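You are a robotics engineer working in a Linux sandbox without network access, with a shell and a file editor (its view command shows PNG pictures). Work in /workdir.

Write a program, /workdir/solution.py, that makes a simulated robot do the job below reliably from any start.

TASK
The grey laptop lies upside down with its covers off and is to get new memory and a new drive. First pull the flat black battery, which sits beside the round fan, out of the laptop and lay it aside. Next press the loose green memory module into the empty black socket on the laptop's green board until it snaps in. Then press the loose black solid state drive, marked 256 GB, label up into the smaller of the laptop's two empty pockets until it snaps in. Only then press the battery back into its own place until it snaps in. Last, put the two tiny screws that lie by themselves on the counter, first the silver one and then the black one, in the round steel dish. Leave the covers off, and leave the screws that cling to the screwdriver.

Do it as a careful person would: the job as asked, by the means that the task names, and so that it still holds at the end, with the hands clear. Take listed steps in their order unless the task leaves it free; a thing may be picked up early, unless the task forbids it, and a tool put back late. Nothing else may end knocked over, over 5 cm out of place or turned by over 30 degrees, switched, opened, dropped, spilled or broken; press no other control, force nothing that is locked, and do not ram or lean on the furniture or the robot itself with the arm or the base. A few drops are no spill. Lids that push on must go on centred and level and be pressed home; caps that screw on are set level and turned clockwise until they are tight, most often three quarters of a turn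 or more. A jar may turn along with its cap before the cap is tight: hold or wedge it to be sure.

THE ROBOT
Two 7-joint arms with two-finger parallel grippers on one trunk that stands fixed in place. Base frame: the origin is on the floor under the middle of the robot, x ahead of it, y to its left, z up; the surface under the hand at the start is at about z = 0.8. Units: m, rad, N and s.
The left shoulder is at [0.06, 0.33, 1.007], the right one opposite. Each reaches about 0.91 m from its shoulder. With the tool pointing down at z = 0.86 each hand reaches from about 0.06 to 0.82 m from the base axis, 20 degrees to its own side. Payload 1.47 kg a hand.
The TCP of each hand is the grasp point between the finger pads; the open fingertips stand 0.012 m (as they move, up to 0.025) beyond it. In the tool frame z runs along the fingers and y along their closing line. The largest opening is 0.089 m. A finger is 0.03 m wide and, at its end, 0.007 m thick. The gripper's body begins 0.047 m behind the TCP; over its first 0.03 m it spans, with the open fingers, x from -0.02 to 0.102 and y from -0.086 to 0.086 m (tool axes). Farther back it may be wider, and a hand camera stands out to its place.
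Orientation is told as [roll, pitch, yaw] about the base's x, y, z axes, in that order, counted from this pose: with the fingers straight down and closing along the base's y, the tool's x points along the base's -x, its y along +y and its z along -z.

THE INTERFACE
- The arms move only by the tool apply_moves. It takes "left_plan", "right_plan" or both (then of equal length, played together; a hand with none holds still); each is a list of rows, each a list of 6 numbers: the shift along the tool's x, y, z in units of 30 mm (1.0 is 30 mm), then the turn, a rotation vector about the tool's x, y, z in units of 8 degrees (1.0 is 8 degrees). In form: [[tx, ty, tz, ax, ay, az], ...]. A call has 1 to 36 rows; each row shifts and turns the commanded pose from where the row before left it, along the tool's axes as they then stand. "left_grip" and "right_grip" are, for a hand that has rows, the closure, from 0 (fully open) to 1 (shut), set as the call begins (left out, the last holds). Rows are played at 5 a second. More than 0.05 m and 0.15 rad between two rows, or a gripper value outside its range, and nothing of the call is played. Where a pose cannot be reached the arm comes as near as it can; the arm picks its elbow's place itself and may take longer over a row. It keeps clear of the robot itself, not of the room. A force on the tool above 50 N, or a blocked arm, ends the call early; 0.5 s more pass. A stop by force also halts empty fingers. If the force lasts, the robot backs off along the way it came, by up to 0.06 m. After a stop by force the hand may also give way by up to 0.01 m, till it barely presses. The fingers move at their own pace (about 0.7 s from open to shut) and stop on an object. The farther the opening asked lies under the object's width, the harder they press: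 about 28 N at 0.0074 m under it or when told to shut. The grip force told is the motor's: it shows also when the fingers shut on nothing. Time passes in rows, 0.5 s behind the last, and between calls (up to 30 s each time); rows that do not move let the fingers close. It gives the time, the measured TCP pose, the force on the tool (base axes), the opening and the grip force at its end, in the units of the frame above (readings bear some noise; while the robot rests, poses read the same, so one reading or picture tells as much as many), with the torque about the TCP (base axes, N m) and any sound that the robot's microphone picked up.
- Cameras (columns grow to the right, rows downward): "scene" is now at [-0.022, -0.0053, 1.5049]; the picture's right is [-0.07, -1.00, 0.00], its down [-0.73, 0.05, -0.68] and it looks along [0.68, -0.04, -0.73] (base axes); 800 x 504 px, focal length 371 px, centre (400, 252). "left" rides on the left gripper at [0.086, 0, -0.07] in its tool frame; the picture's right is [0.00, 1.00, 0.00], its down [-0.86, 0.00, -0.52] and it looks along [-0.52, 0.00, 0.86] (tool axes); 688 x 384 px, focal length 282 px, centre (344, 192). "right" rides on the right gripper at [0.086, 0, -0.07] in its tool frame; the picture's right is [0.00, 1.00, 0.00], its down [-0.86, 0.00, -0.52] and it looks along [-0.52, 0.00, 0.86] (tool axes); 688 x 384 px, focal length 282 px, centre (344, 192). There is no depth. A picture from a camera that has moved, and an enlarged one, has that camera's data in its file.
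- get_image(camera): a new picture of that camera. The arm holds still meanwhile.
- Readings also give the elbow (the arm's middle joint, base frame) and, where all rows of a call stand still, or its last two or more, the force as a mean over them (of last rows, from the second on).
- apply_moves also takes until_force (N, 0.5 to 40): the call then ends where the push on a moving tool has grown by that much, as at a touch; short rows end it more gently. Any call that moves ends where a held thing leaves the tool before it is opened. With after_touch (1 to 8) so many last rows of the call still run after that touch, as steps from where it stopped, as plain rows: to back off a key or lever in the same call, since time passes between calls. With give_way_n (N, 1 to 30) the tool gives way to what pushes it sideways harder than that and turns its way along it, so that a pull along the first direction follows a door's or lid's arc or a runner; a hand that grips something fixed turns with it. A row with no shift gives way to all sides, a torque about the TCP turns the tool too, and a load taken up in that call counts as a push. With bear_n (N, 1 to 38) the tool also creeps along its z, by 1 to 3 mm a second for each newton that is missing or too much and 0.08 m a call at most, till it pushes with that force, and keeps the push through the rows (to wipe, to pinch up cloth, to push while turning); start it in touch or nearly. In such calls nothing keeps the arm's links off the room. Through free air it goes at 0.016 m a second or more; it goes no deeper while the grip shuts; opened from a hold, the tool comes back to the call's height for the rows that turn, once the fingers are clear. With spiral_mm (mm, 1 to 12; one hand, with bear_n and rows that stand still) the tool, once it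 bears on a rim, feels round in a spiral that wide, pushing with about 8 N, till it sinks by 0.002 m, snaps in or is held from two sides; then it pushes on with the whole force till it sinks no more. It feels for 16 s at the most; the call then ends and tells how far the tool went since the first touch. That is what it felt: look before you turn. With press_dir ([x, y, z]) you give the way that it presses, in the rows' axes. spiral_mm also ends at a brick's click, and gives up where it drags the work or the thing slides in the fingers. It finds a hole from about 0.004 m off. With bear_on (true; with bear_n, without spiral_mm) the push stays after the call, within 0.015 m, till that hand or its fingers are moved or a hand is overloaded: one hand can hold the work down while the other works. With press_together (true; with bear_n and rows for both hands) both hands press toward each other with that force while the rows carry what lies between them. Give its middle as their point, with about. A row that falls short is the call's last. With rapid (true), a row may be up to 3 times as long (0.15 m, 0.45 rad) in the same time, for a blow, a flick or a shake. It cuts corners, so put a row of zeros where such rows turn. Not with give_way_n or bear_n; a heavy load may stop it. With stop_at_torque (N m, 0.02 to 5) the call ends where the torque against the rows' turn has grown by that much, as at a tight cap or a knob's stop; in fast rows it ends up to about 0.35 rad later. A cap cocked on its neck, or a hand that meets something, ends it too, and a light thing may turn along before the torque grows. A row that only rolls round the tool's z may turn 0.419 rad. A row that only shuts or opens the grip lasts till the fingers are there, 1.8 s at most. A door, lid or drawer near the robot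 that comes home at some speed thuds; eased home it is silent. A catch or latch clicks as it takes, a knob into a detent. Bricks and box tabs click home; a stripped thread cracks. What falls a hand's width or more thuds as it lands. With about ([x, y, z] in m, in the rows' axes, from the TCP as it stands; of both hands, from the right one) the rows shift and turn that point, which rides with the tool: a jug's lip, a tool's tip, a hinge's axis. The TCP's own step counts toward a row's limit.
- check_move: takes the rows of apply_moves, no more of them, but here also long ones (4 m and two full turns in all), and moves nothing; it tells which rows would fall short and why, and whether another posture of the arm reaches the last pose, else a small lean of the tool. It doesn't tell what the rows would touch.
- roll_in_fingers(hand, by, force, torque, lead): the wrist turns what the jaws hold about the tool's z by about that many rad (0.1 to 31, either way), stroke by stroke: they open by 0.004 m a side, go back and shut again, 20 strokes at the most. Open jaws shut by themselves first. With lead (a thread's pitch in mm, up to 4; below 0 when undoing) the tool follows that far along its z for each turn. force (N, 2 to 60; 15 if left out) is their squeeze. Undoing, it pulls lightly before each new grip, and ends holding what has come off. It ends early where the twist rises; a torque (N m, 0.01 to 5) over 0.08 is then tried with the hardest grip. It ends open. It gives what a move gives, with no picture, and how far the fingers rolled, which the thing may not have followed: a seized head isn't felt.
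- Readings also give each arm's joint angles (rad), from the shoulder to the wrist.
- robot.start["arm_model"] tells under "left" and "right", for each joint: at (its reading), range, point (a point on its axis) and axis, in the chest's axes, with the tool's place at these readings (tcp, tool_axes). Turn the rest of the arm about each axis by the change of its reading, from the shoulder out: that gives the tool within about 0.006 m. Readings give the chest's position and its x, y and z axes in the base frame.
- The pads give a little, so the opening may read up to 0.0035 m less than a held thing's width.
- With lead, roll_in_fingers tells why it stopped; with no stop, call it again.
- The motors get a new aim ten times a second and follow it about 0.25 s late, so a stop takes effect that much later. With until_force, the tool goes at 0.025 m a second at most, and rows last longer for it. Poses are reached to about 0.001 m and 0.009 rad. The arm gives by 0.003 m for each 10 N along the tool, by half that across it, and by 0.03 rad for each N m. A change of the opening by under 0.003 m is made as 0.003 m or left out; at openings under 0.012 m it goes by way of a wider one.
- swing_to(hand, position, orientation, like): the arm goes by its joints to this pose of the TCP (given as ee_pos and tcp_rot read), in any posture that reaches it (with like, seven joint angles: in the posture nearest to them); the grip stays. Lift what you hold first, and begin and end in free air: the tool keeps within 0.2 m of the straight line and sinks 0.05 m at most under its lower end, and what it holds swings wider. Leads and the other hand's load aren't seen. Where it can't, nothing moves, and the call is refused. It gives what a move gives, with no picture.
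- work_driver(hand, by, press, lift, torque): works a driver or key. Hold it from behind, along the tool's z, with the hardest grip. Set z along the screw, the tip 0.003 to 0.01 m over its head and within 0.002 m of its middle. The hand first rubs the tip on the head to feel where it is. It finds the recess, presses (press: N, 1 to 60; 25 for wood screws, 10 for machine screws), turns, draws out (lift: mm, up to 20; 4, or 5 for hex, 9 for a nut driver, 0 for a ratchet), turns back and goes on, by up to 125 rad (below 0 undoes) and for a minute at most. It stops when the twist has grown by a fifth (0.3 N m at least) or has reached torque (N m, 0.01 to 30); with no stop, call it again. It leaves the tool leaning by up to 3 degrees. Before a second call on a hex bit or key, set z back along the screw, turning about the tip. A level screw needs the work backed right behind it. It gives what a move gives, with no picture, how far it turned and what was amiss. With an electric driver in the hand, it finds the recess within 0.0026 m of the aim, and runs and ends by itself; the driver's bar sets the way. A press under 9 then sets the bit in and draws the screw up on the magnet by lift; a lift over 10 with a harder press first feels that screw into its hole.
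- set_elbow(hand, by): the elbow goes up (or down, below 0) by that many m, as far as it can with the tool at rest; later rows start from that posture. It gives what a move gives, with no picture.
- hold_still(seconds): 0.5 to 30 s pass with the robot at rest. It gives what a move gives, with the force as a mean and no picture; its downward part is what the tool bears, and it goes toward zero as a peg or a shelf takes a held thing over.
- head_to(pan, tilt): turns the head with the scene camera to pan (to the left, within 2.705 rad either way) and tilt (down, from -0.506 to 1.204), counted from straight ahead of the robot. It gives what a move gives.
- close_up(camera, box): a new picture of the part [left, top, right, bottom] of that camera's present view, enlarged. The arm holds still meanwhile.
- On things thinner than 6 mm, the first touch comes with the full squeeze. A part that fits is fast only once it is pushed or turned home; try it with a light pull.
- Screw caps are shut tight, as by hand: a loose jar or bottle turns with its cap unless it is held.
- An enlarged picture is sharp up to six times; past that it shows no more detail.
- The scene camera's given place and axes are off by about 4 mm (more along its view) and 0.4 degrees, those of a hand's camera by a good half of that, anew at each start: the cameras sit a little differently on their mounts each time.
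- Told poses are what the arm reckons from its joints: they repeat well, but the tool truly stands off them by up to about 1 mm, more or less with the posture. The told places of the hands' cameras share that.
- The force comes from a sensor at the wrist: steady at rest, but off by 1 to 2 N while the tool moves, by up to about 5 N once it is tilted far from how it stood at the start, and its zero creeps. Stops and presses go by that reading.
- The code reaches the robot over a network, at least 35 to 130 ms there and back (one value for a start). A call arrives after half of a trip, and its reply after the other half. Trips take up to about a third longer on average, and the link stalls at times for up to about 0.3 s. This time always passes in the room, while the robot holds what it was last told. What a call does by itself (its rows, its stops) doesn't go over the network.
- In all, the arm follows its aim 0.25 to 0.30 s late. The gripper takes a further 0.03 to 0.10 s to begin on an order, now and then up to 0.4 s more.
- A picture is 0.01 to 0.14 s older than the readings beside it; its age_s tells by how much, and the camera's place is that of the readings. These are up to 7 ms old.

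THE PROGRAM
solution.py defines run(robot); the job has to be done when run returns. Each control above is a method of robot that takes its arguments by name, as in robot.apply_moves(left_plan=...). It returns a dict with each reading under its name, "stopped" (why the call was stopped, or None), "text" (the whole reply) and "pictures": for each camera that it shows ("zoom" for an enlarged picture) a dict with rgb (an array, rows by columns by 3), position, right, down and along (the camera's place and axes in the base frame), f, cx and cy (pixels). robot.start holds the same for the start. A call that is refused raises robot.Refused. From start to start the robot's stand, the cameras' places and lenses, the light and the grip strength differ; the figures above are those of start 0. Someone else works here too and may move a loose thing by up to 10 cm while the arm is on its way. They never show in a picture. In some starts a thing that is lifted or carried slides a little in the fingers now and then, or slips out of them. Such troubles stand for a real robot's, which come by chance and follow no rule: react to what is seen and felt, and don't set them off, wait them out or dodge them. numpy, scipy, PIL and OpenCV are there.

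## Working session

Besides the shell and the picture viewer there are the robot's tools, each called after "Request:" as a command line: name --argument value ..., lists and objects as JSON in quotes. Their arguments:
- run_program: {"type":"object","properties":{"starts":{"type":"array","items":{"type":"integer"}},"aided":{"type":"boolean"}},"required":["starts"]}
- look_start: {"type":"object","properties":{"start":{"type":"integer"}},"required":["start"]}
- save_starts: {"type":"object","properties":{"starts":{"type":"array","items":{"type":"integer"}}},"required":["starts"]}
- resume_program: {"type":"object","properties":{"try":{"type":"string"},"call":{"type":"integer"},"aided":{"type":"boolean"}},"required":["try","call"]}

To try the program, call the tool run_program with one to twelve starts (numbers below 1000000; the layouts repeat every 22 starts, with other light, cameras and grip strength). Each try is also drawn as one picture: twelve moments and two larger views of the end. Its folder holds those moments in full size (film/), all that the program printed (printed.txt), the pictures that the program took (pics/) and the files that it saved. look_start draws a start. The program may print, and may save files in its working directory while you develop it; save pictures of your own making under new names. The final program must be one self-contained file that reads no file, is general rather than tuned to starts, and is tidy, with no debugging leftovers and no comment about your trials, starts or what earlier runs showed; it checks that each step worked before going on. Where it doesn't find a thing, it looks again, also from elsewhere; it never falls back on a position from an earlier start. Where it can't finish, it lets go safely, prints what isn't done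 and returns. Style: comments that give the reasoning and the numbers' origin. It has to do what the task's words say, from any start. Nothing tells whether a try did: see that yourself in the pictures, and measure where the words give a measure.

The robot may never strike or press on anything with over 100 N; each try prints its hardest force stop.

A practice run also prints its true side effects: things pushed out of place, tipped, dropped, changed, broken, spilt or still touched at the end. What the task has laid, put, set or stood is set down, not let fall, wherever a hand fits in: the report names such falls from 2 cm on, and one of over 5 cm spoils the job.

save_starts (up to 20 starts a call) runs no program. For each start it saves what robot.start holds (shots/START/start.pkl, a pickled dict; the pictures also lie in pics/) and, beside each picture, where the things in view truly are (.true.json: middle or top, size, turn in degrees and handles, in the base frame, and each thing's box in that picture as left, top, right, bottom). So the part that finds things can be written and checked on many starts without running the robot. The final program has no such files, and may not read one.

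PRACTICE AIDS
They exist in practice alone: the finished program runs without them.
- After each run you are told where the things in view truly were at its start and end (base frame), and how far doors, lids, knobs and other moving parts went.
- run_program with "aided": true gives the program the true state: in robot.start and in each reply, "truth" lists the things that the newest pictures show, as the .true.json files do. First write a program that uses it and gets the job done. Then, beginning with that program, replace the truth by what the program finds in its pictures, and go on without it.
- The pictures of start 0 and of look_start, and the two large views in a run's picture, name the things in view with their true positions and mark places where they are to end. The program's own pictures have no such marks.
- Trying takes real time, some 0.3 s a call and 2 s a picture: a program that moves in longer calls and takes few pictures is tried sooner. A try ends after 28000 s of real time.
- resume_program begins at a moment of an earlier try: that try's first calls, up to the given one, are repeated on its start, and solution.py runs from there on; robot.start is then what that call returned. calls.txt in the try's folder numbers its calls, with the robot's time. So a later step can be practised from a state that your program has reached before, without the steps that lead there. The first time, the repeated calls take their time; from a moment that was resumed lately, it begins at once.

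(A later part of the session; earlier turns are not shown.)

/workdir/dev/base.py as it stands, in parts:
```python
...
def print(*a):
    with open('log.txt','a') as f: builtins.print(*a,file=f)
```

Request:
run_program --starts '[1,2,3,4,5,6,7,8,9,10,11,12]' --aided true

```text
start 1: the program ran to its end; ended at 144 s after 98 calls; force stops 0; side effects: mat was pushed out of place; picture: runs/008_start1/film.png
truly, at the start (base frame, m): laptop middle [0.504, 0.027, 0.816], turned -85.0 degrees; steel parts dish middle [0.74, -0.07, 0.822], turned -90.0 degrees; solid state drive middle [0.54, 0.34, 0.803], turned -90.0 degrees; cross-head screwdriver middle [0.421, -0.277, 0.81], turned -91.0 degrees; eight gigabyte memory module middle [0.492, -0.252, 0.804], turned -99.0 degrees; laptop lid middle [0.503, 0.027, 0.805], turned to -0.0 degrees (shut 0.0, open 135.0); cooling fan middle [0.563, -0.102, 0.818], turned to -0.0 degrees (shut 0.0, open 360.0); laptop battery middle [0.555, -0.011, 0.818], turned -85.0 degrees; swivel cap middle [0.419, -0.397, 0.81], turned to 0.0 degrees (shut 0.0, open 360.0)
truly, at the end (base frame, m): laptop middle [0.503, 0.029, 0.816], turned -84.0 degrees; laptop screw middle [0.705, -0.081, 0.819], turned -55.0 degrees; steel parts dish middle [0.74, -0.07, 0.822], turned -90.0 degrees; laptop screw middle [0.712, -0.079, 0.818], turned 85.0 degrees; rear right corner screw middle [0.625, -0.125, 0.822], turned -17.0 degrees; cooling fan middle [0.563, -0.1, 0.818], turned to -0.2 degrees (shut 0.0, open 360.0); laptop battery middle [0.556, -0.009, 0.818], turned -85.0 degrees; laptop lid middle [0.502, 0.029, 0.805], turned to -0.0 degrees (shut 0.0, open 135.0); adapter box middle [0.7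, -0.08, 0.64], turned -87.0 degrees; adapter box middle [0.748, 0.055, 0.655], turned -92.0 degrees; eight gigabyte memory module middle [0.432, -0.039, 0.819], turned -84.0 degrees; cross-head screwdriver middle [0.462, -0.251, 0.809], turned -63.0 degrees; cooling pad box middle [0.65, -0.27, 0.645], turned -91.0 degrees; anti-slip mat middle [0.596, -0.39, 0.807], its own corners [[0.417, 0.071, 0.801], [0.449, -0.91, 0.801], [0.747, -0.915, 0.801], [0.715, 0.068, 0.801]], 89% lying open; swivel cap middle [0.516, -0.357, 0.811], turned to -0.1 degrees (shut 0.0, open 360.0); adapter box middle [0.733, 0.174, 0.655], turned -89.0 degrees
truly, parts that move: laptop lid turns from 0 (shut) to 135 (open) degrees: -0 at the start, -0 to -0 on the way, -0 at the end; cooling fan turns from 0 (shut) to 360 (open) degrees: -0 at the start, -0.2 to -0 on the way, -0.2 at the end; swivel cap turns from 0 (shut) to 360 (open) degrees: 0 at the start, -0.1 to 0 on the way, -0.1 at the end; disc tray slides from 0 (shut) to 115 (open) mm: 0 at the start, 0 to 0 on the way, 0 at the end

start 2: the program ran to its end; ended at 146 s after 96 calls; force stops 1, the hardest at 50 N; side effects: none; picture: runs/008_start2/film.png
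truly, at the start (base frame, m): laptop middle [0.504, -0.023, 0.816], turned -85.0 degrees; steel parts dish middle [0.74, -0.12, 0.822], turned -90.0 degrees; laptop lid middle [0.503, -0.023, 0.805], turned to -0.0 degrees (shut 0.0, open 135.0); solid state drive middle [0.54, 0.29, 0.803], turned -90.0 degrees; laptop battery middle [0.555, -0.061, 0.818], turned -85.0 degrees; cross-head screwdriver middle [0.421, -0.327, 0.81], turned -91.0 degrees; eight gigabyte memory module middle [0.492, -0.302, 0.804], turned -99.0 degrees; cooling fan middle [0.563, -0.152, 0.818], turned to -0.0 degrees (shut 0.0, open 360.0); swivel cap middle [0.419, -0.447, 0.81], turned to 0.0 degrees (shut 0.0, open 360.0)
truly, at the end (base frame, m): laptop middle [0.505, -0.022, 0.816], turned -84.0 degrees; laptop screw middle [0.702, -0.133, 0.819], turned -56.0 degrees; steel parts dish middle [0.74, -0.12, 0.822], turned -90.0 degrees; laptop screw middle [0.71, -0.136, 0.818], turned -103.0 degrees; rear right corner screw middle [0.626, -0.176, 0.822], turned -17.0 degrees; cooling fan middle [0.564, -0.151, 0.818], turned to -0.1 degrees (shut 0.0, open 360.0); laptop battery middle [0.556, -0.06, 0.818], turned -85.0 degrees; laptop lid middle [0.504, -0.022, 0.805], turned to -0.0 degrees (shut 0.0, open 135.0); adapter box middle [0.7, -0.13, 0.64], turned -87.0 degrees; adapter box middle [0.748, 0.005, 0.655], turned -92.0 degrees; eight gigabyte memory module middle [0.433, -0.089, 0.82], turned -85.0 degrees; cooling pad box middle [0.65, -0.32, 0.645], turned -91.0 degrees; adapter box middle [0.733, 0.124, 0.655], turned -89.0 degrees; solid state drive middle [0.419, 0.055, 0.817], turned -85.0 degrees; cleaning cloth middle [0.642, 0.738, 0.801], its own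 corners [[0.524, 0.844, 0.801], [0.534, 0.627, 0.802], [0.754, 0.636, 0.802], [0.744, 0.853, 0.802]], 100% lying open; cross-head screwdriver middle [0.421, -0.327, 0.81], turned -91.0 degrees
truly, parts that move: laptop lid turns from 0 (shut) to 135 (open) degrees: -0 at the start, -0 to -0 on the way, -0 at the end; cooling fan turns from 0 (shut) to 360 (open) degrees: -0 at the start, -0.1 to -0 on the way, -0.1 at the end; swivel cap turns from 0 (shut) to 360 (open) degrees: 0 at the start, 0 to 0 on the way, 0 at the end; kitchen scale tare button slides from 0 (shut) to 2 (open) mm: -0 at the start, -0 to -0 on the way, -0 at the end; middle right sliding door slides from 0 (shut) to 500 (open) mm: 0 at the start, 0 to 0 on the way, 0 at the end; disc tray slides from 0 (shut) to 115 (open) mm: 0 at the start, 0 to 0 on the way, 0 at the end

start 3: the program ran to its end; ended at 159 s after 110 calls; force stops 1, the hardest at 56 N; side effects: none; picture: runs/008_start3/film.png
truly, at the start (base frame, m): laptop middle [0.454, 0.027, 0.816], turned -85.0 degrees; steel parts dish middle [0.69, -0.07, 0.822], turned -90.0 degrees; eight gigabyte memory module middle [0.442, -0.252, 0.804], turned -99.0 degrees; cooling fan middle [0.513, -0.102, 0.818], turned to -0.0 degrees (shut 0.0, open 360.0); cross-head screwdriver middle [0.371, -0.277, 0.81], turned -91.0 degrees; laptop battery middle [0.505, -0.011, 0.818], turned -85.0 degrees; laptop lid middle [0.453, 0.027, 0.805], turned to -0.0 degrees (shut 0.0, open 135.0); swivel cap middle [0.369, -0.397, 0.81], turned to 0.0 degrees (shut 0.0, open 360.0); solid state drive middle [0.49, 0.34, 0.803], turned -90.0 degrees; anti-slip mat middle [0.507, -0.489, 0.801], its own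 corners [[0.367, 0.073, 0.801], [0.349, -1.047, 0.801], [0.647, -1.051, 0.801], [0.665, 0.068, 0.801]], 100% lying open
truly, at the end (base frame, m): laptop middle [0.457, 0.025, 0.816], turned -84.0 degrees; laptop screw middle [0.655, -0.082, 0.819], turned -56.0 degrees; steel parts dish middle [0.69, -0.07, 0.822], turned -90.0 degrees; laptop screw middle [0.663, -0.075, 0.818], turned -86.0 degrees; rear right corner screw middle [0.579, -0.128, 0.822], turned -17.0 degrees; cooling fan middle [0.517, -0.103, 0.818], turned to -0.1 degrees (shut 0.0, open 360.0); laptop battery middle [0.509, -0.012, 0.818], turned -85.0 degrees; laptop lid middle [0.456, 0.025, 0.805], turned to -0.0 degrees (shut 0.0, open 135.0); adapter box middle [0.65, -0.08, 0.64], turned -87.0 degrees; adapter box middle [0.698, 0.055, 0.655], turned -92.0 degrees; eight gigabyte memory module middle [0.385, -0.043, 0.819], turned -84.0 degrees; cooling pad box middle [0.6, -0.27, 0.645], turned -91.0 degrees; adapter box middle [0.683, 0.174, 0.655], turned -89.0 degrees; solid state drive middle [0.37, 0.102, 0.817], turned -84.0 degrees; hub box middle [0.516, 0.328, 0.627], turned -95.0 degrees; cleaning cloth middle [0.592, 0.788, 0.801], its own corners [[0.474, 0.894, 0.801], [0.484, 0.677, 0.802], [0.704, 0.686, 0.802], [0.694, 0.903, 0.802]], 100% lying open
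truly, parts that move: cooling fan turns from 0 (shut) to 360 (open) degrees: -0 at the start, -0.1 to -0 on the way, -0.1 at the end; laptop lid turns from 0 (shut) to 135 (open) degrees: -0 at the start, -0 to -0 on the way, -0 at the end; swivel cap turns from 0 (shut) to 360 (open) degrees: 0 at the start, 0 to 0 on the way, 0 at the end; disc tray slides from 0 (shut) to 115 (open) mm: 0 at the start, 0 to 0 on the way, 0 at the end

start 4: the program ran to its end; ended at 146 s after 109 calls; force stops 1, the hardest at 50 N; side effects: none; picture: runs/008_start4/film.png
truly, at the start (base frame, m): laptop middle [0.504, 0.027, 0.816], turned -85.0 degrees; steel parts dish middle [0.74, -0.07, 0.822], turned -90.0 degrees; solid state drive middle [0.54, 0.34, 0.803], turned -90.0 degrees; laptop lid middle [0.503, 0.027, 0.805], turned to -0.0 degrees (shut 0.0, open 135.0); cross-head screwdriver middle [0.421, -0.277, 0.81], turned -91.0 degrees; eight gigabyte memory module middle [0.492, -0.252, 0.804], turned -99.0 degrees; laptop battery middle [0.555, -0.011, 0.818], turned -85.0 degrees; cooling fan middle [0.563, -0.102, 0.818], turned to -0.0 degrees (shut 0.0, open 360.0); swivel cap middle [0.419, -0.397, 0.81], turned to 0.0 degrees (shut 0.0, open 360.0)
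truly, at the end (base frame, m): laptop middle [0.506, 0.025, 0.816], turned -84.0 degrees; laptop screw middle [0.705, -0.087, 0.819], turned -53.0 degrees; steel parts dish middle [0.738, -0.072, 0.822], turned -88.0 degrees; laptop screw middle [0.697, -0.092, 0.818], turned 85.0 degrees; rear right corner screw middle [0.629, -0.129, 0.822], turned -17.0 degrees; cooling fan middle [0.567, -0.104, 0.818], turned to 0.1 degrees (shut 0.0, open 360.0); laptop battery middle [0.558, -0.015, 0.818], turned -84.0 degrees; laptop lid middle [0.505, 0.025, 0.805], turned to -0.0 degrees (shut 0.0, open 135.0); adapter box middle [0.7, -0.08, 0.64], turned -87.0 degrees; adapter box middle [0.748, 0.055, 0.655], turned -92.0 degrees; eight gigabyte memory module middle [0.435, -0.043, 0.819], turned -85.0 degrees; cooling pad box middle [0.65, -0.27, 0.645], turned -91.0 degrees; solid state drive middle [0.42, 0.101, 0.817], turned -85.0 degrees; adapter box middle [0.733, 0.174, 0.655], turned -89.0 degrees; cross-head screwdriver middle [0.424, -0.268, 0.81], turned -91.0 degrees; hub box middle [0.566, 0.328, 0.627], turned -95.0 degrees
truly, parts that move: laptop lid turns from 0 (shut) to 135 (open) degrees: -0 at the start, -0 to -0 on the way, -0 at the end; cooling fan turns from 0 (shut) to 360 (open) degrees: -0 at the start, -0.1 to 0.1 on the way, 0.1 at the end; swivel cap turns from 0 (shut) to 360 (open) degrees: 0 at the start, 0 to 0 on the way, 0 at the end

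start 5: the program ran to its end; ended at 141 s after 99 calls; force stops 0; side effects: none; picture: runs/008_start5/film.png
truly, at the start (base frame, m): laptop middle [0.504, -0.023, 0.816], turned -85.0 degrees; steel parts dish middle [0.74, -0.12, 0.822], turned -90.0 degrees; laptop lid middle [0.503, -0.023, 0.805], turned to -0.0 degrees (shut 0.0, open 135.0); laptop battery middle [0.555, -0.061, 0.818], turned -85.0 degrees; solid state drive middle [0.54, 0.29, 0.803], turned -90.0 degrees; cross-head screwdriver middle [0.421, -0.327, 0.81], turned -91.0 degrees; cooling fan middle [0.563, -0.152, 0.818], turned to -0.0 degrees (shut 0.0, open 360.0); eight gigabyte memory module middle [0.492, -0.302, 0.804], turned -99.0 degrees; swivel cap middle [0.419, -0.447, 0.81], turned to 0.0 degrees (shut 0.0, open 360.0)
truly, at the end (base frame, m): laptop middle [0.507, -0.025, 0.816], turned -84.0 degrees; laptop screw middle [0.703, -0.138, 0.819], turned -60.0 degrees; steel parts dish middle [0.737, -0.123, 0.822], turned -88.0 degrees; laptop screw middle [0.715, -0.146, 0.817], turned 85.0 degrees; rear right corner screw middle [0.628, -0.179, 0.822], turned -17.0 degrees; cooling fan middle [0.567, -0.154, 0.818], turned to -0.1 degrees (shut 0.0, open 360.0); laptop battery middle [0.558, -0.063, 0.818], turned -84.0 degrees; laptop lid middle [0.506, -0.025, 0.805], turned to -0.0 degrees (shut 0.0, open 135.0); adapter box middle [0.7, -0.13, 0.64], turned -87.0 degrees; adapter box middle [0.748, 0.005, 0.655], turned -92.0 degrees; eight gigabyte memory module middle [0.435, -0.092, 0.819], turned -85.0 degrees; cooling pad box middle [0.65, -0.32, 0.645], turned -91.0 degrees; solid state drive middle [0.42, 0.052, 0.817],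 turned -83.0 degrees; adapter box middle [0.733, 0.124, 0.655], turned -89.0 degrees; cleaning cloth middle [0.642, 0.738, 0.801], its own corners [[0.524, 0.845, 0.801], [0.534, 0.627, 0.802], [0.753, 0.636, 0.802], [0.744, 0.853, 0.802]], 100% lying open; cross-head screwdriver middle [0.425, -0.319, 0.81], turned -91.0 degrees
truly, parts that move: laptop lid turns from 0 (shut) to 135 (open) degrees: -0 at the start, -0 to -0 on the way, -0 at the end; cooling fan turns from 0 (shut) to 360 (open) degrees: -0 at the start, -0.2 to -0 on the way, -0.1 at the end; swivel cap turns from 0 (shut) to 360 (open) degrees: 0 at the start, 0 to 0 on the way, 0 at the end; middle right sliding door slides from 0 (shut) to 500 (open) mm: 0 at the start, 0 to 0 on the way, 0 at the end; disc tray slides from 0 (shut) to 115 (open) mm: 0 at the start, 0 to 0 on the way, 0 at the end

start 6: the program ran to its end; ended at 140 s after 92 calls; force stops 0; side effects: none; picture: runs/008_start6/film.png
truly, at the start (base frame, m): laptop middle [0.454, 0.027, 0.816], turned -85.0 degrees; steel parts dish middle [0.69, -0.07, 0.822], turned -90.0 degrees; laptop lid middle [0.453, 0.027, 0.805], turned to -0.0 degrees (shut 0.0, open 135.0); cooling fan middle [0.513, -0.102, 0.818], turned to -0.0 degrees (shut 0.0, open 360.0); solid state drive middle [0.49, 0.34, 0.803], turned -90.0 degrees; laptop battery middle [0.505, -0.011, 0.818], turned -85.0 degrees; eight gigabyte memory module middle [0.442, -0.252, 0.804], turned -99.0 degrees; cross-head screwdriver middle [0.371, -0.277, 0.81], turned -91.0 degrees; swivel cap middle [0.369, -0.397, 0.81], turned to 0.0 degrees (shut 0.0, open 360.0)
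truly, at the end (base frame, m): laptop middle [0.455, 0.026, 0.816], turned -84.0 degrees; laptop screw middle [0.657, -0.082, 0.82], turned -57.0 degrees; steel parts dish middle [0.69, -0.07, 0.822], turned -90.0 degrees; laptop screw middle [0.669, -0.08, 0.818], turned 57.0 degrees; rear right corner screw middle [0.577, -0.127, 0.822], turned -17.0 degrees; cooling fan middle [0.516, -0.103, 0.818], turned to -0.0 degrees (shut 0.0, open 360.0); laptop battery middle [0.507, -0.012, 0.818], turned -85.0 degrees; laptop lid middle [0.454, 0.026, 0.805], turned to -0.0 degrees (shut 0.0, open 135.0); adapter box middle [0.65, -0.08, 0.64], turned -87.0 degrees; adapter box middle [0.698, 0.055, 0.655], turned -92.0 degrees; eight gigabyte memory module middle [0.384, -0.041, 0.819], turned -84.0 degrees; cooling pad box middle [0.6, -0.27, 0.645], turned -91.0 degrees; solid state drive middle [0.369, 0.103, 0.817], turned -84.0 degrees; adapter box middle [0.683, 0.174, 0.655], turned -89.0 degrees; hub box middle [0.516, 0.328, 0.627], turned -95.0 degrees; cleaning cloth middle [0.592, 0.788, 0.801], its own corners [[0.474, 0.894, 0.801], [0.484, 0.677, 0.802], [0.704, 0.686, 0.802], [0.694, 0.903, 0.802]], 100% lying open
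truly, parts that move: laptop lid turns from 0 (shut) to 135 (open) degrees: -0 at the start, -0 to -0 on the way, -0 at the end; cooling fan turns from 0 (shut) to 360 (open) degrees: -0 at the start, -0 to -0 on the way, -0 at the end; swivel cap turns from 0 (shut) to 360 (open) degrees: 0 at the start, 0 to 0 on the way, 0 at the end; disc tray slides from 0 (shut) to 115 (open) mm: 0 at the start, 0 to 0 on the way, 0 at the end

start 7: the program ran to its end; ended at 158 s after 110 calls; force stops 2, the hardest at 70 N; side effects: none; picture: runs/008_start7/film.png
truly, at the start (base frame, m): laptop middle [0.504, 0.027, 0.816], turned -85.0 degrees; steel parts dish middle [0.74, -0.07, 0.822], turned -90.0 degrees; cross-head screwdriver middle [0.421, -0.277, 0.81], turned -91.0 degrees; eight gigabyte memory module middle [0.492, -0.252, 0.804], turned -99.0 degrees; laptop lid middle [0.503, 0.027, 0.805], turned to -0.0 degrees (shut 0.0, open 135.0); cooling fan middle [0.563, -0.102, 0.818], turned to -0.0 degrees (shut 0.0, open 360.0); swivel cap middle [0.419, -0.397, 0.81], turned to 0.0 degrees (shut 0.0, open 360.0); laptop battery middle [0.555, -0.011, 0.818], turned -85.0 degrees; solid state drive middle [0.54, 0.34, 0.803], turned -90.0 degrees
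truly, at the end (base frame, m): laptop middle [0.505, 0.027, 0.816], turned -85.0 degrees; steel parts dish middle [0.74, -0.07, 0.822], turned -90.0 degrees; laptop screw middle [0.705, -0.083, 0.819], turned -89.0 degrees; rear right corner screw middle [0.626, -0.128, 0.822], turned -18.0 degrees; cooling fan middle [0.565, -0.102, 0.818], turned to -0.0 degrees (shut 0.0, open 360.0); laptop battery middle [0.557, -0.012, 0.818], turned -85.0 degrees; laptop lid middle [0.505, 0.026, 0.805], turned to -0.0 degrees (shut 0.0, open 135.0); adapter box middle [0.7, -0.08, 0.64], turned -87.0 degrees; adapter box middle [0.748, 0.055, 0.655], turned -92.0 degrees; eight gigabyte memory module middle [0.433, -0.04, 0.819], turned -85.0 degrees; solid state drive middle [0.482, 0.249, 0.808], turned -85.0 degrees; cooling pad box middle [0.65, -0.27, 0.645], turned -91.0 degrees; adapter box middle [0.733, 0.174, 0.655], turned -89.0 degrees; hub box middle [0.566, 0.328, 0.627], turned -95.0 degrees; cross-head screwdriver middle [0.421, -0.277, 0.81], turned -91.0 degrees; disc tray middle [1.03, -0.257, 0.805], slid to 0.0 (shut 0.0, open 0.115)
truly, parts that move: laptop lid turns from 0 (shut) to 135 (open) degrees: -0 at the start, -0 to -0 on the way, -0 at the end; cooling fan turns from 0 (shut) to 360 (open) degrees: -0 at the start, -0 to -0 on the way, -0 at the end; swivel cap turns from 0 (shut) to 360 (open) degrees: 0 at the start, 0 to 0 on the way, 0 at the end; disc tray slides from 0 (shut) to 115 (open) mm: 0 at the start, 0 to 0 on the way, 0 at the end

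start 8: the program ran to its end; ended at 143 s after 98 calls; force stops 0; side effects: none; picture: runs/008_start8/film.png
truly, at the start (base frame, m): laptop middle [0.504, -0.023, 0.816], turned -85.0 degrees; steel parts dish middle [0.74, -0.12, 0.822], turned -90.0 degrees; cross-head screwdriver middle [0.421, -0.327, 0.81], turned -91.0 degrees; eight gigabyte memory module middle [0.492, -0.302, 0.804], turned -99.0 degrees; cooling fan middle [0.563, -0.152, 0.818], turned to -0.0 degrees (shut 0.0, open 360.0); swivel cap middle [0.419, -0.447, 0.81], turned to 0.0 degrees (shut 0.0, open 360.0); laptop lid middle [0.503, -0.023, 0.805], turned to -0.0 degrees (shut 0.0, open 135.0); laptop battery middle [0.555, -0.061, 0.818], turned -85.0 degrees; solid state drive middle [0.54, 0.29, 0.803], turned -90.0 degrees; anti-slip mat middle [0.557, -0.539, 0.801], its own corners [[0.417, 0.023, 0.801], [0.399, -1.097, 0.801], [0.697, -1.101, 0.801], [0.715, 0.018, 0.801]], 100% lying open
truly, at the end (base frame, m): laptop middle [0.503, -0.022, 0.816], turned -85.0 degrees; laptop screw middle [0.707, -0.132, 0.819], turned -55.0 degrees; steel parts dish middle [0.74, -0.12, 0.822], turned -90.0 degrees; laptop screw middle [0.709, -0.127, 0.817], turned -162.0 degrees; rear right corner screw middle [0.625, -0.176, 0.822], turned -18.0 degrees; cooling fan middle [0.563, -0.151, 0.818], turned to -0.0 degrees (shut 0.0, open 360.0); laptop battery middle [0.555, -0.061, 0.818], turned -85.0 degrees; laptop lid middle [0.502, -0.022, 0.805], turned to -0.0 degrees (shut 0.0, open 135.0); adapter box middle [0.7, -0.13, 0.64], turned -87.0 degrees; adapter box middle [0.748, 0.005, 0.655], turned -92.0 degrees; eight gigabyte memory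 module middle [0.432, -0.089, 0.819], turned -85.0 degrees; cooling pad box middle [0.65, -0.32, 0.645], turned -91.0 degrees; adapter box middle [0.733, 0.124, 0.655], turned -89.0 degrees; solid state drive middle [0.418, 0.055, 0.817], turned -84.0 degrees; cleaning cloth middle [0.642, 0.738, 0.801], its own corners [[0.524, 0.844, 0.801], [0.534, 0.627, 0.802], [0.754, 0.636, 0.802], [0.744, 0.853, 0.802]], 100% lying open; cross-head screwdriver middle [0.421, -0.327, 0.81], turned -91.0 degrees
truly, parts that move: cooling fan turns from 0 (shut) to 360 (open) degrees: -0 at the start, -0 to -0 on the way, -0 at the end; swivel cap turns from 0 (shut) to 360 (open) degrees: 0 at the start, 0 to 0 on the way, 0 at the end; laptop lid turns from 0 (shut) to 135 (open) degrees: -0 at the start, -0 to -0 on the way, -0 at the end; middle right sliding door slides from 0 (shut) to 500 (open) mm: 0 at the start, 0 to 0 on the way, 0 at the end; disc tray slides from 0 (shut) to 115 (open) mm: 0 at the start, 0 to 0 on the way, 0 at the end

start 9: the program ran to its end; ended at 152 s after 104 calls; force stops 1, the hardest at 66 N; side effects: none; picture: runs/008_start9/film.png
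truly, at the start (base frame, m): laptop middle [0.454, 0.027, 0.816], turned -85.0 degrees; steel parts dish middle [0.69, -0.07, 0.822], turned -90.0 degrees; solid state drive middle [0.49, 0.34, 0.803], turned -90.0 degrees; eight gigabyte memory module middle [0.442, -0.252, 0.804], turned -99.0 degrees; cooling fan middle [0.513, -0.102, 0.818], turned to -0.0 degrees (shut 0.0, open 360.0); cross-head screwdriver middle [0.371, -0.277, 0.81], turned -91.0 degrees; laptop lid middle [0.453, 0.027, 0.805], turned to -0.0 degrees (shut 0.0, open 135.0); laptop battery middle [0.505, -0.011, 0.818], turned -85.0 degrees; swivel cap middle [0.369, -0.397, 0.81], turned to 0.0 degrees (shut 0.0, open 360.0)
truly, at the end (base frame, m): laptop middle [0.455, 0.025, 0.816], turned -85.0 degrees; laptop screw middle [0.656, -0.083, 0.819], turned -57.0 degrees; steel parts dish middle [0.69, -0.07, 0.822], turned -90.0 degrees; laptop screw middle [0.666, -0.092, 0.817], turned 46.0 degrees; rear right corner screw middle [0.575, -0.13, 0.822], turned -18.0 degrees; cooling fan middle [0.513, -0.105, 0.818], turned to -0.0 degrees (shut 0.0, open 360.0); laptop battery middle [0.506, -0.014, 0.818], turned -85.0 degrees; laptop lid middle [0.454, 0.025, 0.805], turned to -0.0 degrees (shut 0.0, open 135.0); adapter box middle [0.65, -0.08, 0.64], turned -87.0 degrees; adapter box middle [0.698, 0.055, 0.655], turned -92.0 degrees; eight gigabyte memory module middle [0.382, -0.042, 0.819], turned -85.0 degrees; cooling pad box middle [0.6, -0.27, 0.645], turned -91.0 degrees; solid state drive middle [0.37, 0.103, 0.817], turned -85.0 degrees; adapter box middle [0.683, 0.174, 0.655], turned -89.0 degrees; hub box middle [0.516, 0.328, 0.627], turned -95.0 degrees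; cleaning cloth middle [0.592, 0.788, 0.801], its own corners [[0.474, 0.895, 0.801], [0.484, 0.677, 0.802], [0.703, 0.686, 0.802], [0.694, 0.903, 0.802]], 100% lying open
truly, parts that move: cooling fan turns from 0 (shut) to 360 (open) degrees: -0 at the start, -0.1 to -0 on the way, -0 at the end; laptop lid turns from 0 (shut) to 135 (open) degrees: -0 at the start, -0 to -0 on the way, -0 at the end; swivel cap turns from 0 (shut) to 360 (open) degrees: 0 at the start, 0 to 0 on the way, 0 at the end; disc tray slides from 0 (shut) to 115 (open) mm: 0 at the start, 0 to 0 on the way, 0 at the end

start 10: the program ran to its end; ended at 147 s after 106 calls; force stops 1, the hardest at 52 N; side effects: mat was pushed out of place; picture: runs/008_start10/film.png
truly, at the start (base frame, m): laptop middle [0.504, 0.027, 0.816], turned -85.0 degrees; steel parts dish middle [0.74, -0.07, 0.822], turned -90.0 degrees; cooling fan middle [0.563, -0.102, 0.818], turned to -0.0 degrees (shut 0.0, open 360.0); eight gigabyte memory module middle [0.492, -0.252, 0.804], turned -99.0 degrees; laptop lid middle [0.503, 0.027, 0.805], turned to -0.0 degrees (shut 0.0, open 135.0); laptop battery middle [0.555, -0.011, 0.818], turned -85.0 degrees; cross-head screwdriver middle [0.421, -0.277, 0.81], turned -91.0 degrees; swivel cap middle [0.419, -0.397, 0.81], turned to 0.0 degrees (shut 0.0, open 360.0); solid state drive middle [0.54, 0.34, 0.803], turned -90.0 degrees
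truly, at the end (base frame, m): laptop middle [0.507, 0.028, 0.816], turned -84.0 degrees; laptop screw middle [0.707, -0.081, 0.819], turned -55.0 degrees; steel parts dish middle [0.74, -0.07, 0.822], turned -90.0 degrees; laptop screw middle [0.701, -0.086, 0.818], turned 95.0 degrees; rear right corner screw middle [0.63, -0.124, 0.822], turned -17.0 degrees; cooling fan middle [0.568, -0.1, 0.818], turned to -0.1 degrees (shut 0.0, open 360.0); laptop battery middle [0.562, -0.009, 0.818], turned -84.0 degrees; laptop lid middle [0.506, 0.028, 0.805], turned to -0.0 degrees (shut 0.0, open 135.0); adapter box middle [0.7, -0.08, 0.64], turned -87.0 degrees; adapter box middle [0.748, 0.055, 0.655], turned -92.0 degrees; eight gigabyte memory module middle [0.436, -0.04, 0.819], turned -84.0 degrees; cooling pad box middle [0.65, -0.27, 0.645], turned -91.0 degrees; cross-head screwdriver middle [0.461, -0.252, 0.809], turned -63.0 degrees; anti-slip mat middle [0.594, -0.395, 0.807], its own corners [[0.417, 0.072, 0.801], [0.45, -0.917, 0.801], [0.747, -0.921, 0.801], [0.715, 0.068, 0.801]], 89% lying open; adapter box middle [0.733, 0.174, 0.655], turned -89.0 degrees; swivel cap middle [0.515, -0.359, 0.811], turned to -0.1 degrees (shut 0.0, open 360.0)
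truly, parts that move: cooling fan turns from 0 (shut) to 360 (open) degrees: -0 at the start, -0.1 to -0 on the way, -0.1 at the end; laptop lid turns from 0 (shut) to 135 (open) degrees: -0 at the start, -0 to -0 on the way, -0 at the end; swivel cap turns from 0 (shut) to 360 (open) degrees: 0 at the start, -0.1 to 0 on the way, -0.1 at the end; disc tray slides from 0 (shut) to 115 (open) mm: 0 at the start, 0 to 0 on the way, 0 at the end

start 11: the program ran to its end; ended at 150 s after 106 calls; force stops 2, the hardest at 59 N; side effects: none; picture: runs/008_start11/film.png
truly, at the start (base frame, m): laptop middle [0.504, -0.023, 0.816], turned -85.0 degrees; steel parts dish middle [0.74, -0.12, 0.822], turned -90.0 degrees; eight gigabyte memory module middle [0.492, -0.302, 0.804], turned -99.0 degrees; cross-head screwdriver middle [0.421, -0.327, 0.81], turned -91.0 degrees; cooling fan middle [0.563, -0.152, 0.818], turned to -0.0 degrees (shut 0.0, open 360.0); laptop lid middle [0.503, -0.023, 0.805], turned to -0.0 degrees (shut 0.0, open 135.0); laptop battery middle [0.555, -0.061, 0.818], turned -85.0 degrees; swivel cap middle [0.419, -0.447, 0.81], turned to 0.0 degrees (shut 0.0, open 360.0); solid state drive middle [0.54, 0.29, 0.803], turned -90.0 degrees
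truly, at the end (base frame, m): laptop middle [0.508, -0.022, 0.816], turned -84.0 degrees; laptop screw middle [0.704, -0.133, 0.819], turned -58.0 degrees; steel parts dish middle [0.74, -0.12, 0.822], turned -90.0 degrees; laptop screw middle [0.714, -0.133, 0.819], turned -88.0 degrees; rear right corner screw middle [0.63, -0.176, 0.822], turned -17.0 degrees; cooling fan middle [0.568, -0.151, 0.818], turned to 0.1 degrees (shut 0.0, open 360.0); laptop battery middle [0.561, -0.06, 0.818], turned -84.0 degrees; laptop lid middle [0.507, -0.022, 0.805], turned to -0.0 degrees (shut 0.0, open 135.0); adapter box middle [0.7, -0.13, 0.64], turned -87.0 degrees; adapter box middle [0.748, 0.005, 0.655], turned -92.0 degrees; eight gigabyte memory module middle [0.436, -0.09, 0.819], turned -85.0 degrees; cooling pad box middle [0.65, -0.32, 0.645], turned -91.0 degrees; solid state drive middle [0.421, 0.055, 0.817], turned -85.0 degrees; adapter box middle [0.733, 0.124, 0.655], turned -89.0 degrees; cleaning cloth middle [0.642, 0.738, 0.801], its own corners [[0.524, 0.844, 0.801], [0.534, 0.627, 0.802], [0.754, 0.636, 0.802], [0.744, 0.853, 0.802]], 100% lying open; cross-head screwdriver middle [0.421, -0.327, 0.81], turned -91.0 degrees
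truly, parts that move: cooling fan turns from 0 (shut) to 360 (open) degrees: -0 at the start, -0.1 to 0.1 on the way, 0.1 at the end; laptop lid turns from 0 (shut) to 135 (open) degrees: -0 at the start, -0 to -0 on the way, -0 at the end; swivel cap turns from 0 (shut) to 360 (open) degrees: 0 at the start, 0 to 0 on the way, 0 at the end; middle right sliding door slides from 0 (shut) to 500 (open) mm: 0 at the start, 0 to 0 on the way, 0 at the end; disc tray slides from 0 (shut) to 115 (open) mm: 0 at the start, 0 to 0 on the way, 0 at the end

start 12: the program ran to its end; ended at 143 s after 96 calls; force stops 0; side effects: none; picture: runs/008_start12/film.png
truly, at the start (base frame, m): laptop middle [0.454, 0.027, 0.816], turned -85.0 degrees; steel parts dish middle [0.69, -0.07, 0.822], turned -90.0 degrees; laptop lid middle [0.453, 0.027, 0.805], turned to -0.0 degrees (shut 0.0, open 135.0); laptop battery middle [0.505, -0.011, 0.818], turned -85.0 degrees; cooling fan middle [0.513, -0.102, 0.818], turned to -0.0 degrees (shut 0.0, open 360.0); eight gigabyte memory module middle [0.442, -0.252, 0.804], turned -99.0 degrees; cross-head screwdriver middle [0.371, -0.277, 0.81], turned -91.0 degrees; solid state drive middle [0.49, 0.34, 0.803], turned -90.0 degrees; swivel cap middle [0.369, -0.397, 0.81], turned to 0.0 degrees (shut 0.0, open 360.0)
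truly, at the end (base frame, m): laptop middle [0.456, 0.025, 0.816], turned -85.0 degrees; laptop screw middle [0.654, -0.083, 0.819], turned -58.0 degrees; steel parts dish middle [0.69, -0.07, 0.822], turned -90.0 degrees; laptop screw middle [0.661, -0.084, 0.818], turned -70.0 degrees; rear right corner screw middle [0.576, -0.13, 0.822], turned -18.0 degrees; cooling fan middle [0.514, -0.105, 0.818], turned to -0.0 degrees (shut 0.0, open 360.0); laptop battery middle [0.507, -0.014, 0.818], turned -85.0 degrees; laptop lid middle [0.455, 0.025, 0.805], turned to -0.0 degrees (shut 0.0, open 135.0); adapter box middle [0.65, -0.08, 0.64], turned -87.0 degrees; adapter box middle [0.698, 0.055, 0.655], turned -92.0 degrees; eight gigabyte memory module middle [0.383, -0.042, 0.819], turned -85.0 degrees; cooling pad box middle [0.6, -0.27, 0.645], turned -91.0 degrees; solid state drive middle [0.37, 0.102, 0.817], turned -85.0 degrees; adapter box middle [0.683, 0.174, 0.655], turned -89.0 degrees; hub box middle [0.516, 0.328, 0.627], turned -95.0 degrees; cleaning cloth middle [0.592, 0.788, 0.801], its own corners [[0.474, 0.894, 0.801], [0.484, 0.677, 0.802], [0.704, 0.686, 0.802], [0.694, 0.903, 0.802]], 100% lying open
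truly, parts that move: laptop lid turns from 0 (shut) to 135 (open) degrees: -0 at the start, -0 to -0 on the way, -0 at the end; cooling fan turns from 0 (shut) to 360 (open) degrees: -0 at the start, -0.1 to -0 on the way, -0 at the end; swivel cap turns from 0 (shut) to 360 (open) degrees: 0 at the start, 0 to 0 on the way, 0 at the end; disc tray slides from 0 (shut) to 115 (open) mm: 0 at the start, 0 to 0 on the way, 0 at the end
```

```bash
cd /workdir/runs; for s in 1 2 3 4 5 6 7 8 9 10 11 12; do echo "== $s"; python3 - $s <<'EOF'
import sys,re
import numpy as np
last=None;name=None
for l in open(f'008_start{sys.argv[1]}/log.txt'):
    if 'INHAND' in l:
        n=l.split('[')[0].strip()[7:15];v=np.array(l.split('[')[1].split(']')[0].split(),float);tilt=l.split()[-1]
        if n==name and np.linalg.norm(v-last)>2.2 and np.linalg.norm(last)<40: print('  slip',n,last,'->',v,tilt,'after',prev[:60])
        last=v;name=n
    elif 'MOVED' in l: print(re.sub(r'array|np.float64\(.*?\)|[()]','',l.rstrip())[:110],'after',prev[:48])
    elif '|' in l:
        prev=l
        if 'snap' in l or 'thud' in l or 'knock' in l or ('stopped' in l and 'change' not in l): print('  ',re.search(r'\| t \S+',l).group(),re.search(r'F \[.*?\]',l).group(),l.split('gf')[1].strip()[:70])
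        if ' grip' in l: name=None
EOF
done 2>&1 | cut -c1-170
```

```text
== 1
   | t 36.6 F [-1.8, -1.6, 10.8] 28.5  snap
   MOVED solid state drive [0.417, 0.105, 0.822],  [0.417 0.105 0.817] -85.0 0 after left go [0.4164 0.1053 0.8413] | t 58.3 p [0.417
   | t 65.1 F [-1.3, 2.4, 8.6] 0.2  snap
   | t 90.0 F [-0.2, 0.0, -2.1] 27.0 stopped in row 6 (right hand): the force on the tool changed snap
   MOVED blk [ 0.62 , -0.24 ,  0.803],  [ 0.621 -0.239  0.806] -90.0 9 after right go [ 0.62   -0.24    0.8271] | t 131.4 p [
   MOVED cross-head screwdriver [ 0.421, -0.277,  0.81 ],  [ 0.423 -0.271  0.81 ] -91.0 2 after right grip | t 133.2 p [0.6213, -0.2394, 0.8295]
   MOVED cross-head screwdriver [ 0.423, -0.271,  0.81 ],  [ 0.424 -0.263  0.81 ] -90.0 1 after right go [ 0.62  -0.24   0.865] | t 135.4 p [0.6
   MOVED cross-head screwdriver [ 0.424, -0.263,  0.81 ],  [ 0.462 -0.251  0.809] -63.0 24 after right go [ 0.62 -0.24  0.88] | t 136.2 p [0.62, 
   MOVED sil [ 0.705, -0.08 ,  0.819],  [ 0.712 -0.079  0.818] 85.0 81 after right go [ 0.705  -0.082   0.8495] | t 141.4 p [
== 2
   | t 33.8 F [-0.1, 0.3, -1.8] 27.4 stopped in row 6 (right hand): the force on the tool changed snap
   | t 38.7 F [0.4, 0.5, 0.3] 27.5 stopped in row 1 (right hand): the force on the tool passed
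   MOVED solid state drive [0.417, 0.055, 0.822],  [0.419 0.055 0.817] -86.0 0 after left go [0.4184 0.0543 0.8417] | t 59.8 p [0.416
   | t 66.5 F [0.2, 0.4, 3.3] 0.0  snap
   | t 92.3 F [-1.6, -1.0, 7.7] 28.1  snap
   MOVED blk [ 0.705, -0.134,  0.82 ],  [ 0.71  -0.136  0.818] -103.0 81 after right go [ 0.705  -0.132   0.8428] | t 142.7 p [
== 3
   | t 37.2 F [-1.3, 0.0, 6.6] 27.7  snap
   MOVED solid state drive [0.368, 0.103, 0.823],  [0.368 0.104 0.817] -85.0 0 after left go [0.3674 0.1043 0.8416] | t 58.4 p [0.367
   | t 64.3 F [0.0, 0.2, 2.9] 0.1 stopped in row 8 (left hand): the force on the tool changed  snap
   | t 98.9 F [0.7, 2.7, -3.4] 27.3 stopped in row 5 (right hand): the force on the tool changed snap
   | t 108.8 F [-0.2, -0.5, -0.3] 28.1 stopped in row 1 (right hand): the force on the tool passed  pop
   MOVED eight gigabyte memory module [ 0.383, -0.042,  0.819],  [ 0.386 -0.043  0.819] -84.0 0 after right go [ 0.5058 -0.0101  0.8353] | t 108.8 p [
   MOVED sil [ 0.655, -0.082,  0.819],  [ 0.663 -0.075  0.818] -86.0 81 after right go [ 0.655  -0.082   0.8505] | t 155.3 p [
== 4
   | t 11.1 F [0.4, 0.2, -0.4] 3.4 stopped in row 6 (right hand): the held thing left the tool; pop
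   | t 37.3 F [-2.7, -1.3, 14.9] 27.9  snap
   MOVED solid state drive [0.42 , 0.103, 0.822],  [0.419 0.103 0.817] -85.0 0 after left go [0.4184 0.1033 0.8417] | t 57.7 p [0.419
   | t 63.9 F [-0.3, -0.1, 2.7] 0.1 stopped in row 8 (left hand): the force on the tool changed  snap
   | t 94.0 F [0.0, -0.8, -1.1] 27.6 stopped in row 6 (right hand): the force on the tool changed snap
   | t 100.4 F [0.3, 0.0, 0.4] 27.9 stopped in row 1 (right hand): the force on the tool passed  pop
   MOVED cross-head screwdriver [ 0.421, -0.277,  0.81 ],  [ 0.423 -0.272  0.81 ] -91.0 2 after right grip | t 135.8 p [0.621, -0.2415, 0.8295] 
   MOVED cross-head screwdriver [ 0.423, -0.272,  0.81 ],  [ 0.425 -0.268  0.81 ] -91.0 2 after right go [ 0.62  -0.24   0.865] | t 138.0 p [0.6
   MOVED blk [ 0.703, -0.085,  0.821],  [ 0.697 -0.092  0.818] 85.0 78 after right go [ 0.703  -0.084   0.8456] | t 144.0 p [
== 5
   | t 40.4 F [-1.3, -0.7, 21.8] 28.1  snap
   MOVED solid state drive [0.419, 0.052, 0.822],  [0.419 0.054 0.817] -83.0 0 after left go [0.4181 0.0528 0.8413] | t 60.8 p [0.419
   | t 69.6 F [-1.4, 2.0, 12.9] 0.1  snap
   | t 96.1 F [-1.3, -0.5, 7.5] 27.4  snap
   MOVED blk [ 0.62 , -0.29 ,  0.803],  [ 0.621 -0.291  0.806] -90.0 12 after right go [ 0.62   -0.29    0.8276] | t 128.8 p [
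   MOVED cross-head screwdriver [ 0.421, -0.327,  0.81 ],  [ 0.423 -0.322  0.81 ] -91.0 2 after right grip | t 130.4 p [0.6201, -0.2906, 0.8299]
   MOVED cross-head screwdriver [ 0.423, -0.322,  0.81 ],  [ 0.425 -0.319  0.81 ] -91.0 2 after right go [ 0.62  -0.29   0.865] | t 132.6 p [0.6
   MOVED sil [ 0.705, -0.134,  0.819],  [ 0.715 -0.146  0.817] 85.0 82 after right go [ 0.702  -0.134   0.8461] | t 138.7 p [
== 6
   | t 36.0 F [-1.8, -1.6, 9.5] 28.2  snap
   MOVED solid state drive [0.368, 0.104, 0.822],  [0.368 0.105 0.816] -85.0 0 after left go [0.3684 0.1043 0.8411] | t 58.0 p [0.368
   | t 66.7 F [-0.2, 3.0, 13.2] 0.0  snap
   | t 92.3 F [-0.9, -1.8, 1.9] 27.7  snap
   MOVED sil [ 0.656, -0.082,  0.82 ],  [ 0.668 -0.076  0.818] -76.0 81 after right go [ 0.655  -0.082   0.8494] | t 137.9 p [
   MOVED sil [ 0.668, -0.076,  0.818],  [ 0.669 -0.08   0.818] 27.0 81 after right go [ 0.655  -0.082   0.8494] | t 137.9 p [
== 7
   | t 39.2 F [-2.5, -1.3, 16.3] 28.0  snap
  slip solid st [-0.5  0.5 20.3] -> [-48.7 -22.6  49.8] 12 after left go [0.54  0.34  0.865] | t 55.0 p [0.5404, 0.3405, 0.86
   | t 56.7 F [0.0, 0.1, 0.1] 14.6 stopped in row 5 (left hand): the held thing left the tool;
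   MOVED solid state drive [0.479, 0.232, 0.816],  [0.484 0.234 0.816] -87.0 12 after left go [0.4232 0.1135 0.8342] | t 66.8 p [0.419
   MOVED solid state drive [0.485, 0.237, 0.815],  [0.486 0.237 0.81 ] -87.0 8 after left go [0.421  0.107  0.8339] | t 75.5 p [0.417
   | t 79.6 F [-1.1, 0.6, 4.1] 0.2 stopped in row 1 (left hand): the force on the tool passed i
   | t 85.3 F [-0.5, 0.3, 3.4] 0.3 stopped in row 1 (left hand): the force on the tool passed i
   MOVED laptop [0.509, 0.024, 0.816],  [0.506 0.026 0.816] -85.0 0 after left go [0.4215 0.1054 0.8377] | t 86.1 p [0.418
   MOVED eight gigabyte memory module [ 0.436, -0.042,  0.819],  [ 0.433 -0.041  0.819] -85.0 0 after left go [0.4215 0.1054 0.8377] | t 86.1 p [0.418
   MOVED solid state drive [0.485, 0.239, 0.81 ],  [0.482 0.241 0.81 ] -86.0 8 after left go [0.4215 0.1054 0.8377] | t 86.1 p [0.418
   | t 111.0 F [-2.5, -2.5, 10.6] 27.9  snap
   MOVED solid state drive [0.482, 0.245, 0.81 ],  [0.482 0.249 0.808] -85.0 6 after right go [0.481  0.228  0.8413] | t 122.5 p [0.4
== 8
   | t 39.1 F [-3.1, -1.8, 16.0] 28.2  snap
   MOVED solid state drive [0.418, 0.054, 0.823],  [0.418 0.054 0.817] -85.0 0 after left go [0.4174 0.0543 0.8417] | t 60.3 p [0.417
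   | t 68.2 F [0.0, 1.8, 8.8] 0.1  snap
   | t 97.0 F [-0.1, -0.3, 6.7] 27.7  snap
   MOVED sil [ 0.706, -0.132,  0.819],  [ 0.709 -0.127  0.817] -162.0 80 after right go [ 0.705  -0.132   0.8494] | t 140.0 p [
== 9
   | t 37.0 F [-2.0, -1.2, 9.8] 27.8  snap
   MOVED solid state drive [0.367, 0.104, 0.824],  [0.368 0.104 0.816] -85.0 0 after left go [0.3674 0.1043 0.8421] | t 60.1 p [0.368
   | t 66.1 F [-0.2, 0.5, 1.7] 0.1 stopped in row 8 (left hand): the force on the tool changed  snap
   | t 74.4 F [-1.3, 0.8, 3.3] 0.3 stopped in row 1 (left hand): the force on the tool passed i
   | t 105.8 F [1.0, 0.6, 0.4] 28.1  snap
   MOVED sil [ 0.655, -0.082,  0.819],  [ 0.666 -0.077  0.817] -37.0 81 after right go [ 0.655  -0.082   0.8504] | t 150.0 p [
   MOVED sil [ 0.666, -0.077,  0.817],  [ 0.666 -0.092  0.817] 46.0 81 after right go [ 0.655  -0.082   0.8504] | t 150.0 p [
== 10
   | t 38.8 F [-1.4, -1.2, 15.3] 27.3  snap
   MOVED solid state drive [0.419, 0.103, 0.823],  [0.418 0.104 0.816] -85.0 0 after left go [0.4184 0.1043 0.8419] | t 60.0 p [0.419
   | t 66.5 F [-0.2, 0.0, 5.0] 0.0  snap
   | t 90.1 F [0.3, 0.4, -2.9] 28.0 stopped in row 5 (right hand): the force on the tool changed snap
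   | t 100.6 F [-0.3, -0.3, 0.9] 27.6 stopped in row 1 (right hand): the force on the tool passed  pop
   MOVED cross-head screwdriver [ 0.421, -0.277,  0.81 ],  [ 0.423 -0.27   0.81 ] -91.0 2 after right grip | t 136.2 p [0.6235, -0.2385, 0.8274]
   MOVED cross-head screwdriver [ 0.423, -0.27 ,  0.81 ],  [ 0.424 -0.263  0.81 ] -90.0 2 after right go [ 0.62  -0.24   0.865] | t 138.4 p [0.6
   MOVED cross-head screwdriver [ 0.424, -0.263,  0.81 ],  [ 0.461 -0.252  0.809] -63.0 24 after right go [ 0.62 -0.24  0.88] | t 139.2 p [0.6226
   MOVED blk [ 0.705, -0.081,  0.82 ],  [ 0.701 -0.086  0.818] 95.0 80 after right go [ 0.705  -0.082   0.8443] | t 144.7 p [
== 11
   | t 34.2 F [-0.7, 0.6, -1.6] 28.2 stopped in row 6 (right hand): the force on the tool changed snap
   | t 40.9 F [-2.7, -0.3, 3.6] 27.5 stopped in row 1 (right hand): the force on the tool passed
   MOVED solid state drive [0.42 , 0.057, 0.823],  [0.421 0.057 0.816] -85.0 0 after left go [0.4204 0.0563 0.8416] | t 68.0 p [0.420
   | t 76.5 F [-0.7, 1.1, 11.1] 0.1  snap
   | t 103.8 F [-3.9, -2.8, 12.7] 27.8  snap
   | t 117.4 F [-0.1, 0.6, 0.4] 24.2 stopped in row 2 (right hand): the force on the tool passed
   MOVED sil [ 0.704, -0.133,  0.819],  [ 0.714 -0.133  0.819] -88.0 1 after right go [ 0.705  -0.132   0.8503] | t 147.0 p [
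== 12
   | t 38.5 F [-2.2, -2.0, 15.4] 27.6  snap
   MOVED solid state drive [0.368, 0.103, 0.823],  [0.368 0.104 0.816] -85.0 0 after left go [0.3684 0.1033 0.8419] | t 60.0 p [0.368
   | t 68.3 F [-0.6, 1.3, 10.5] 0.1  snap
   | t 95.3 F [-0.5, 0.5, 4.3] 27.4  snap
   MOVED sil [ 0.654, -0.083,  0.82 ],  [ 0.661 -0.084  0.818] -70.0 81 after right go [ 0.655 -0.082  0.85 ] | t 140.1 p [0.6
```

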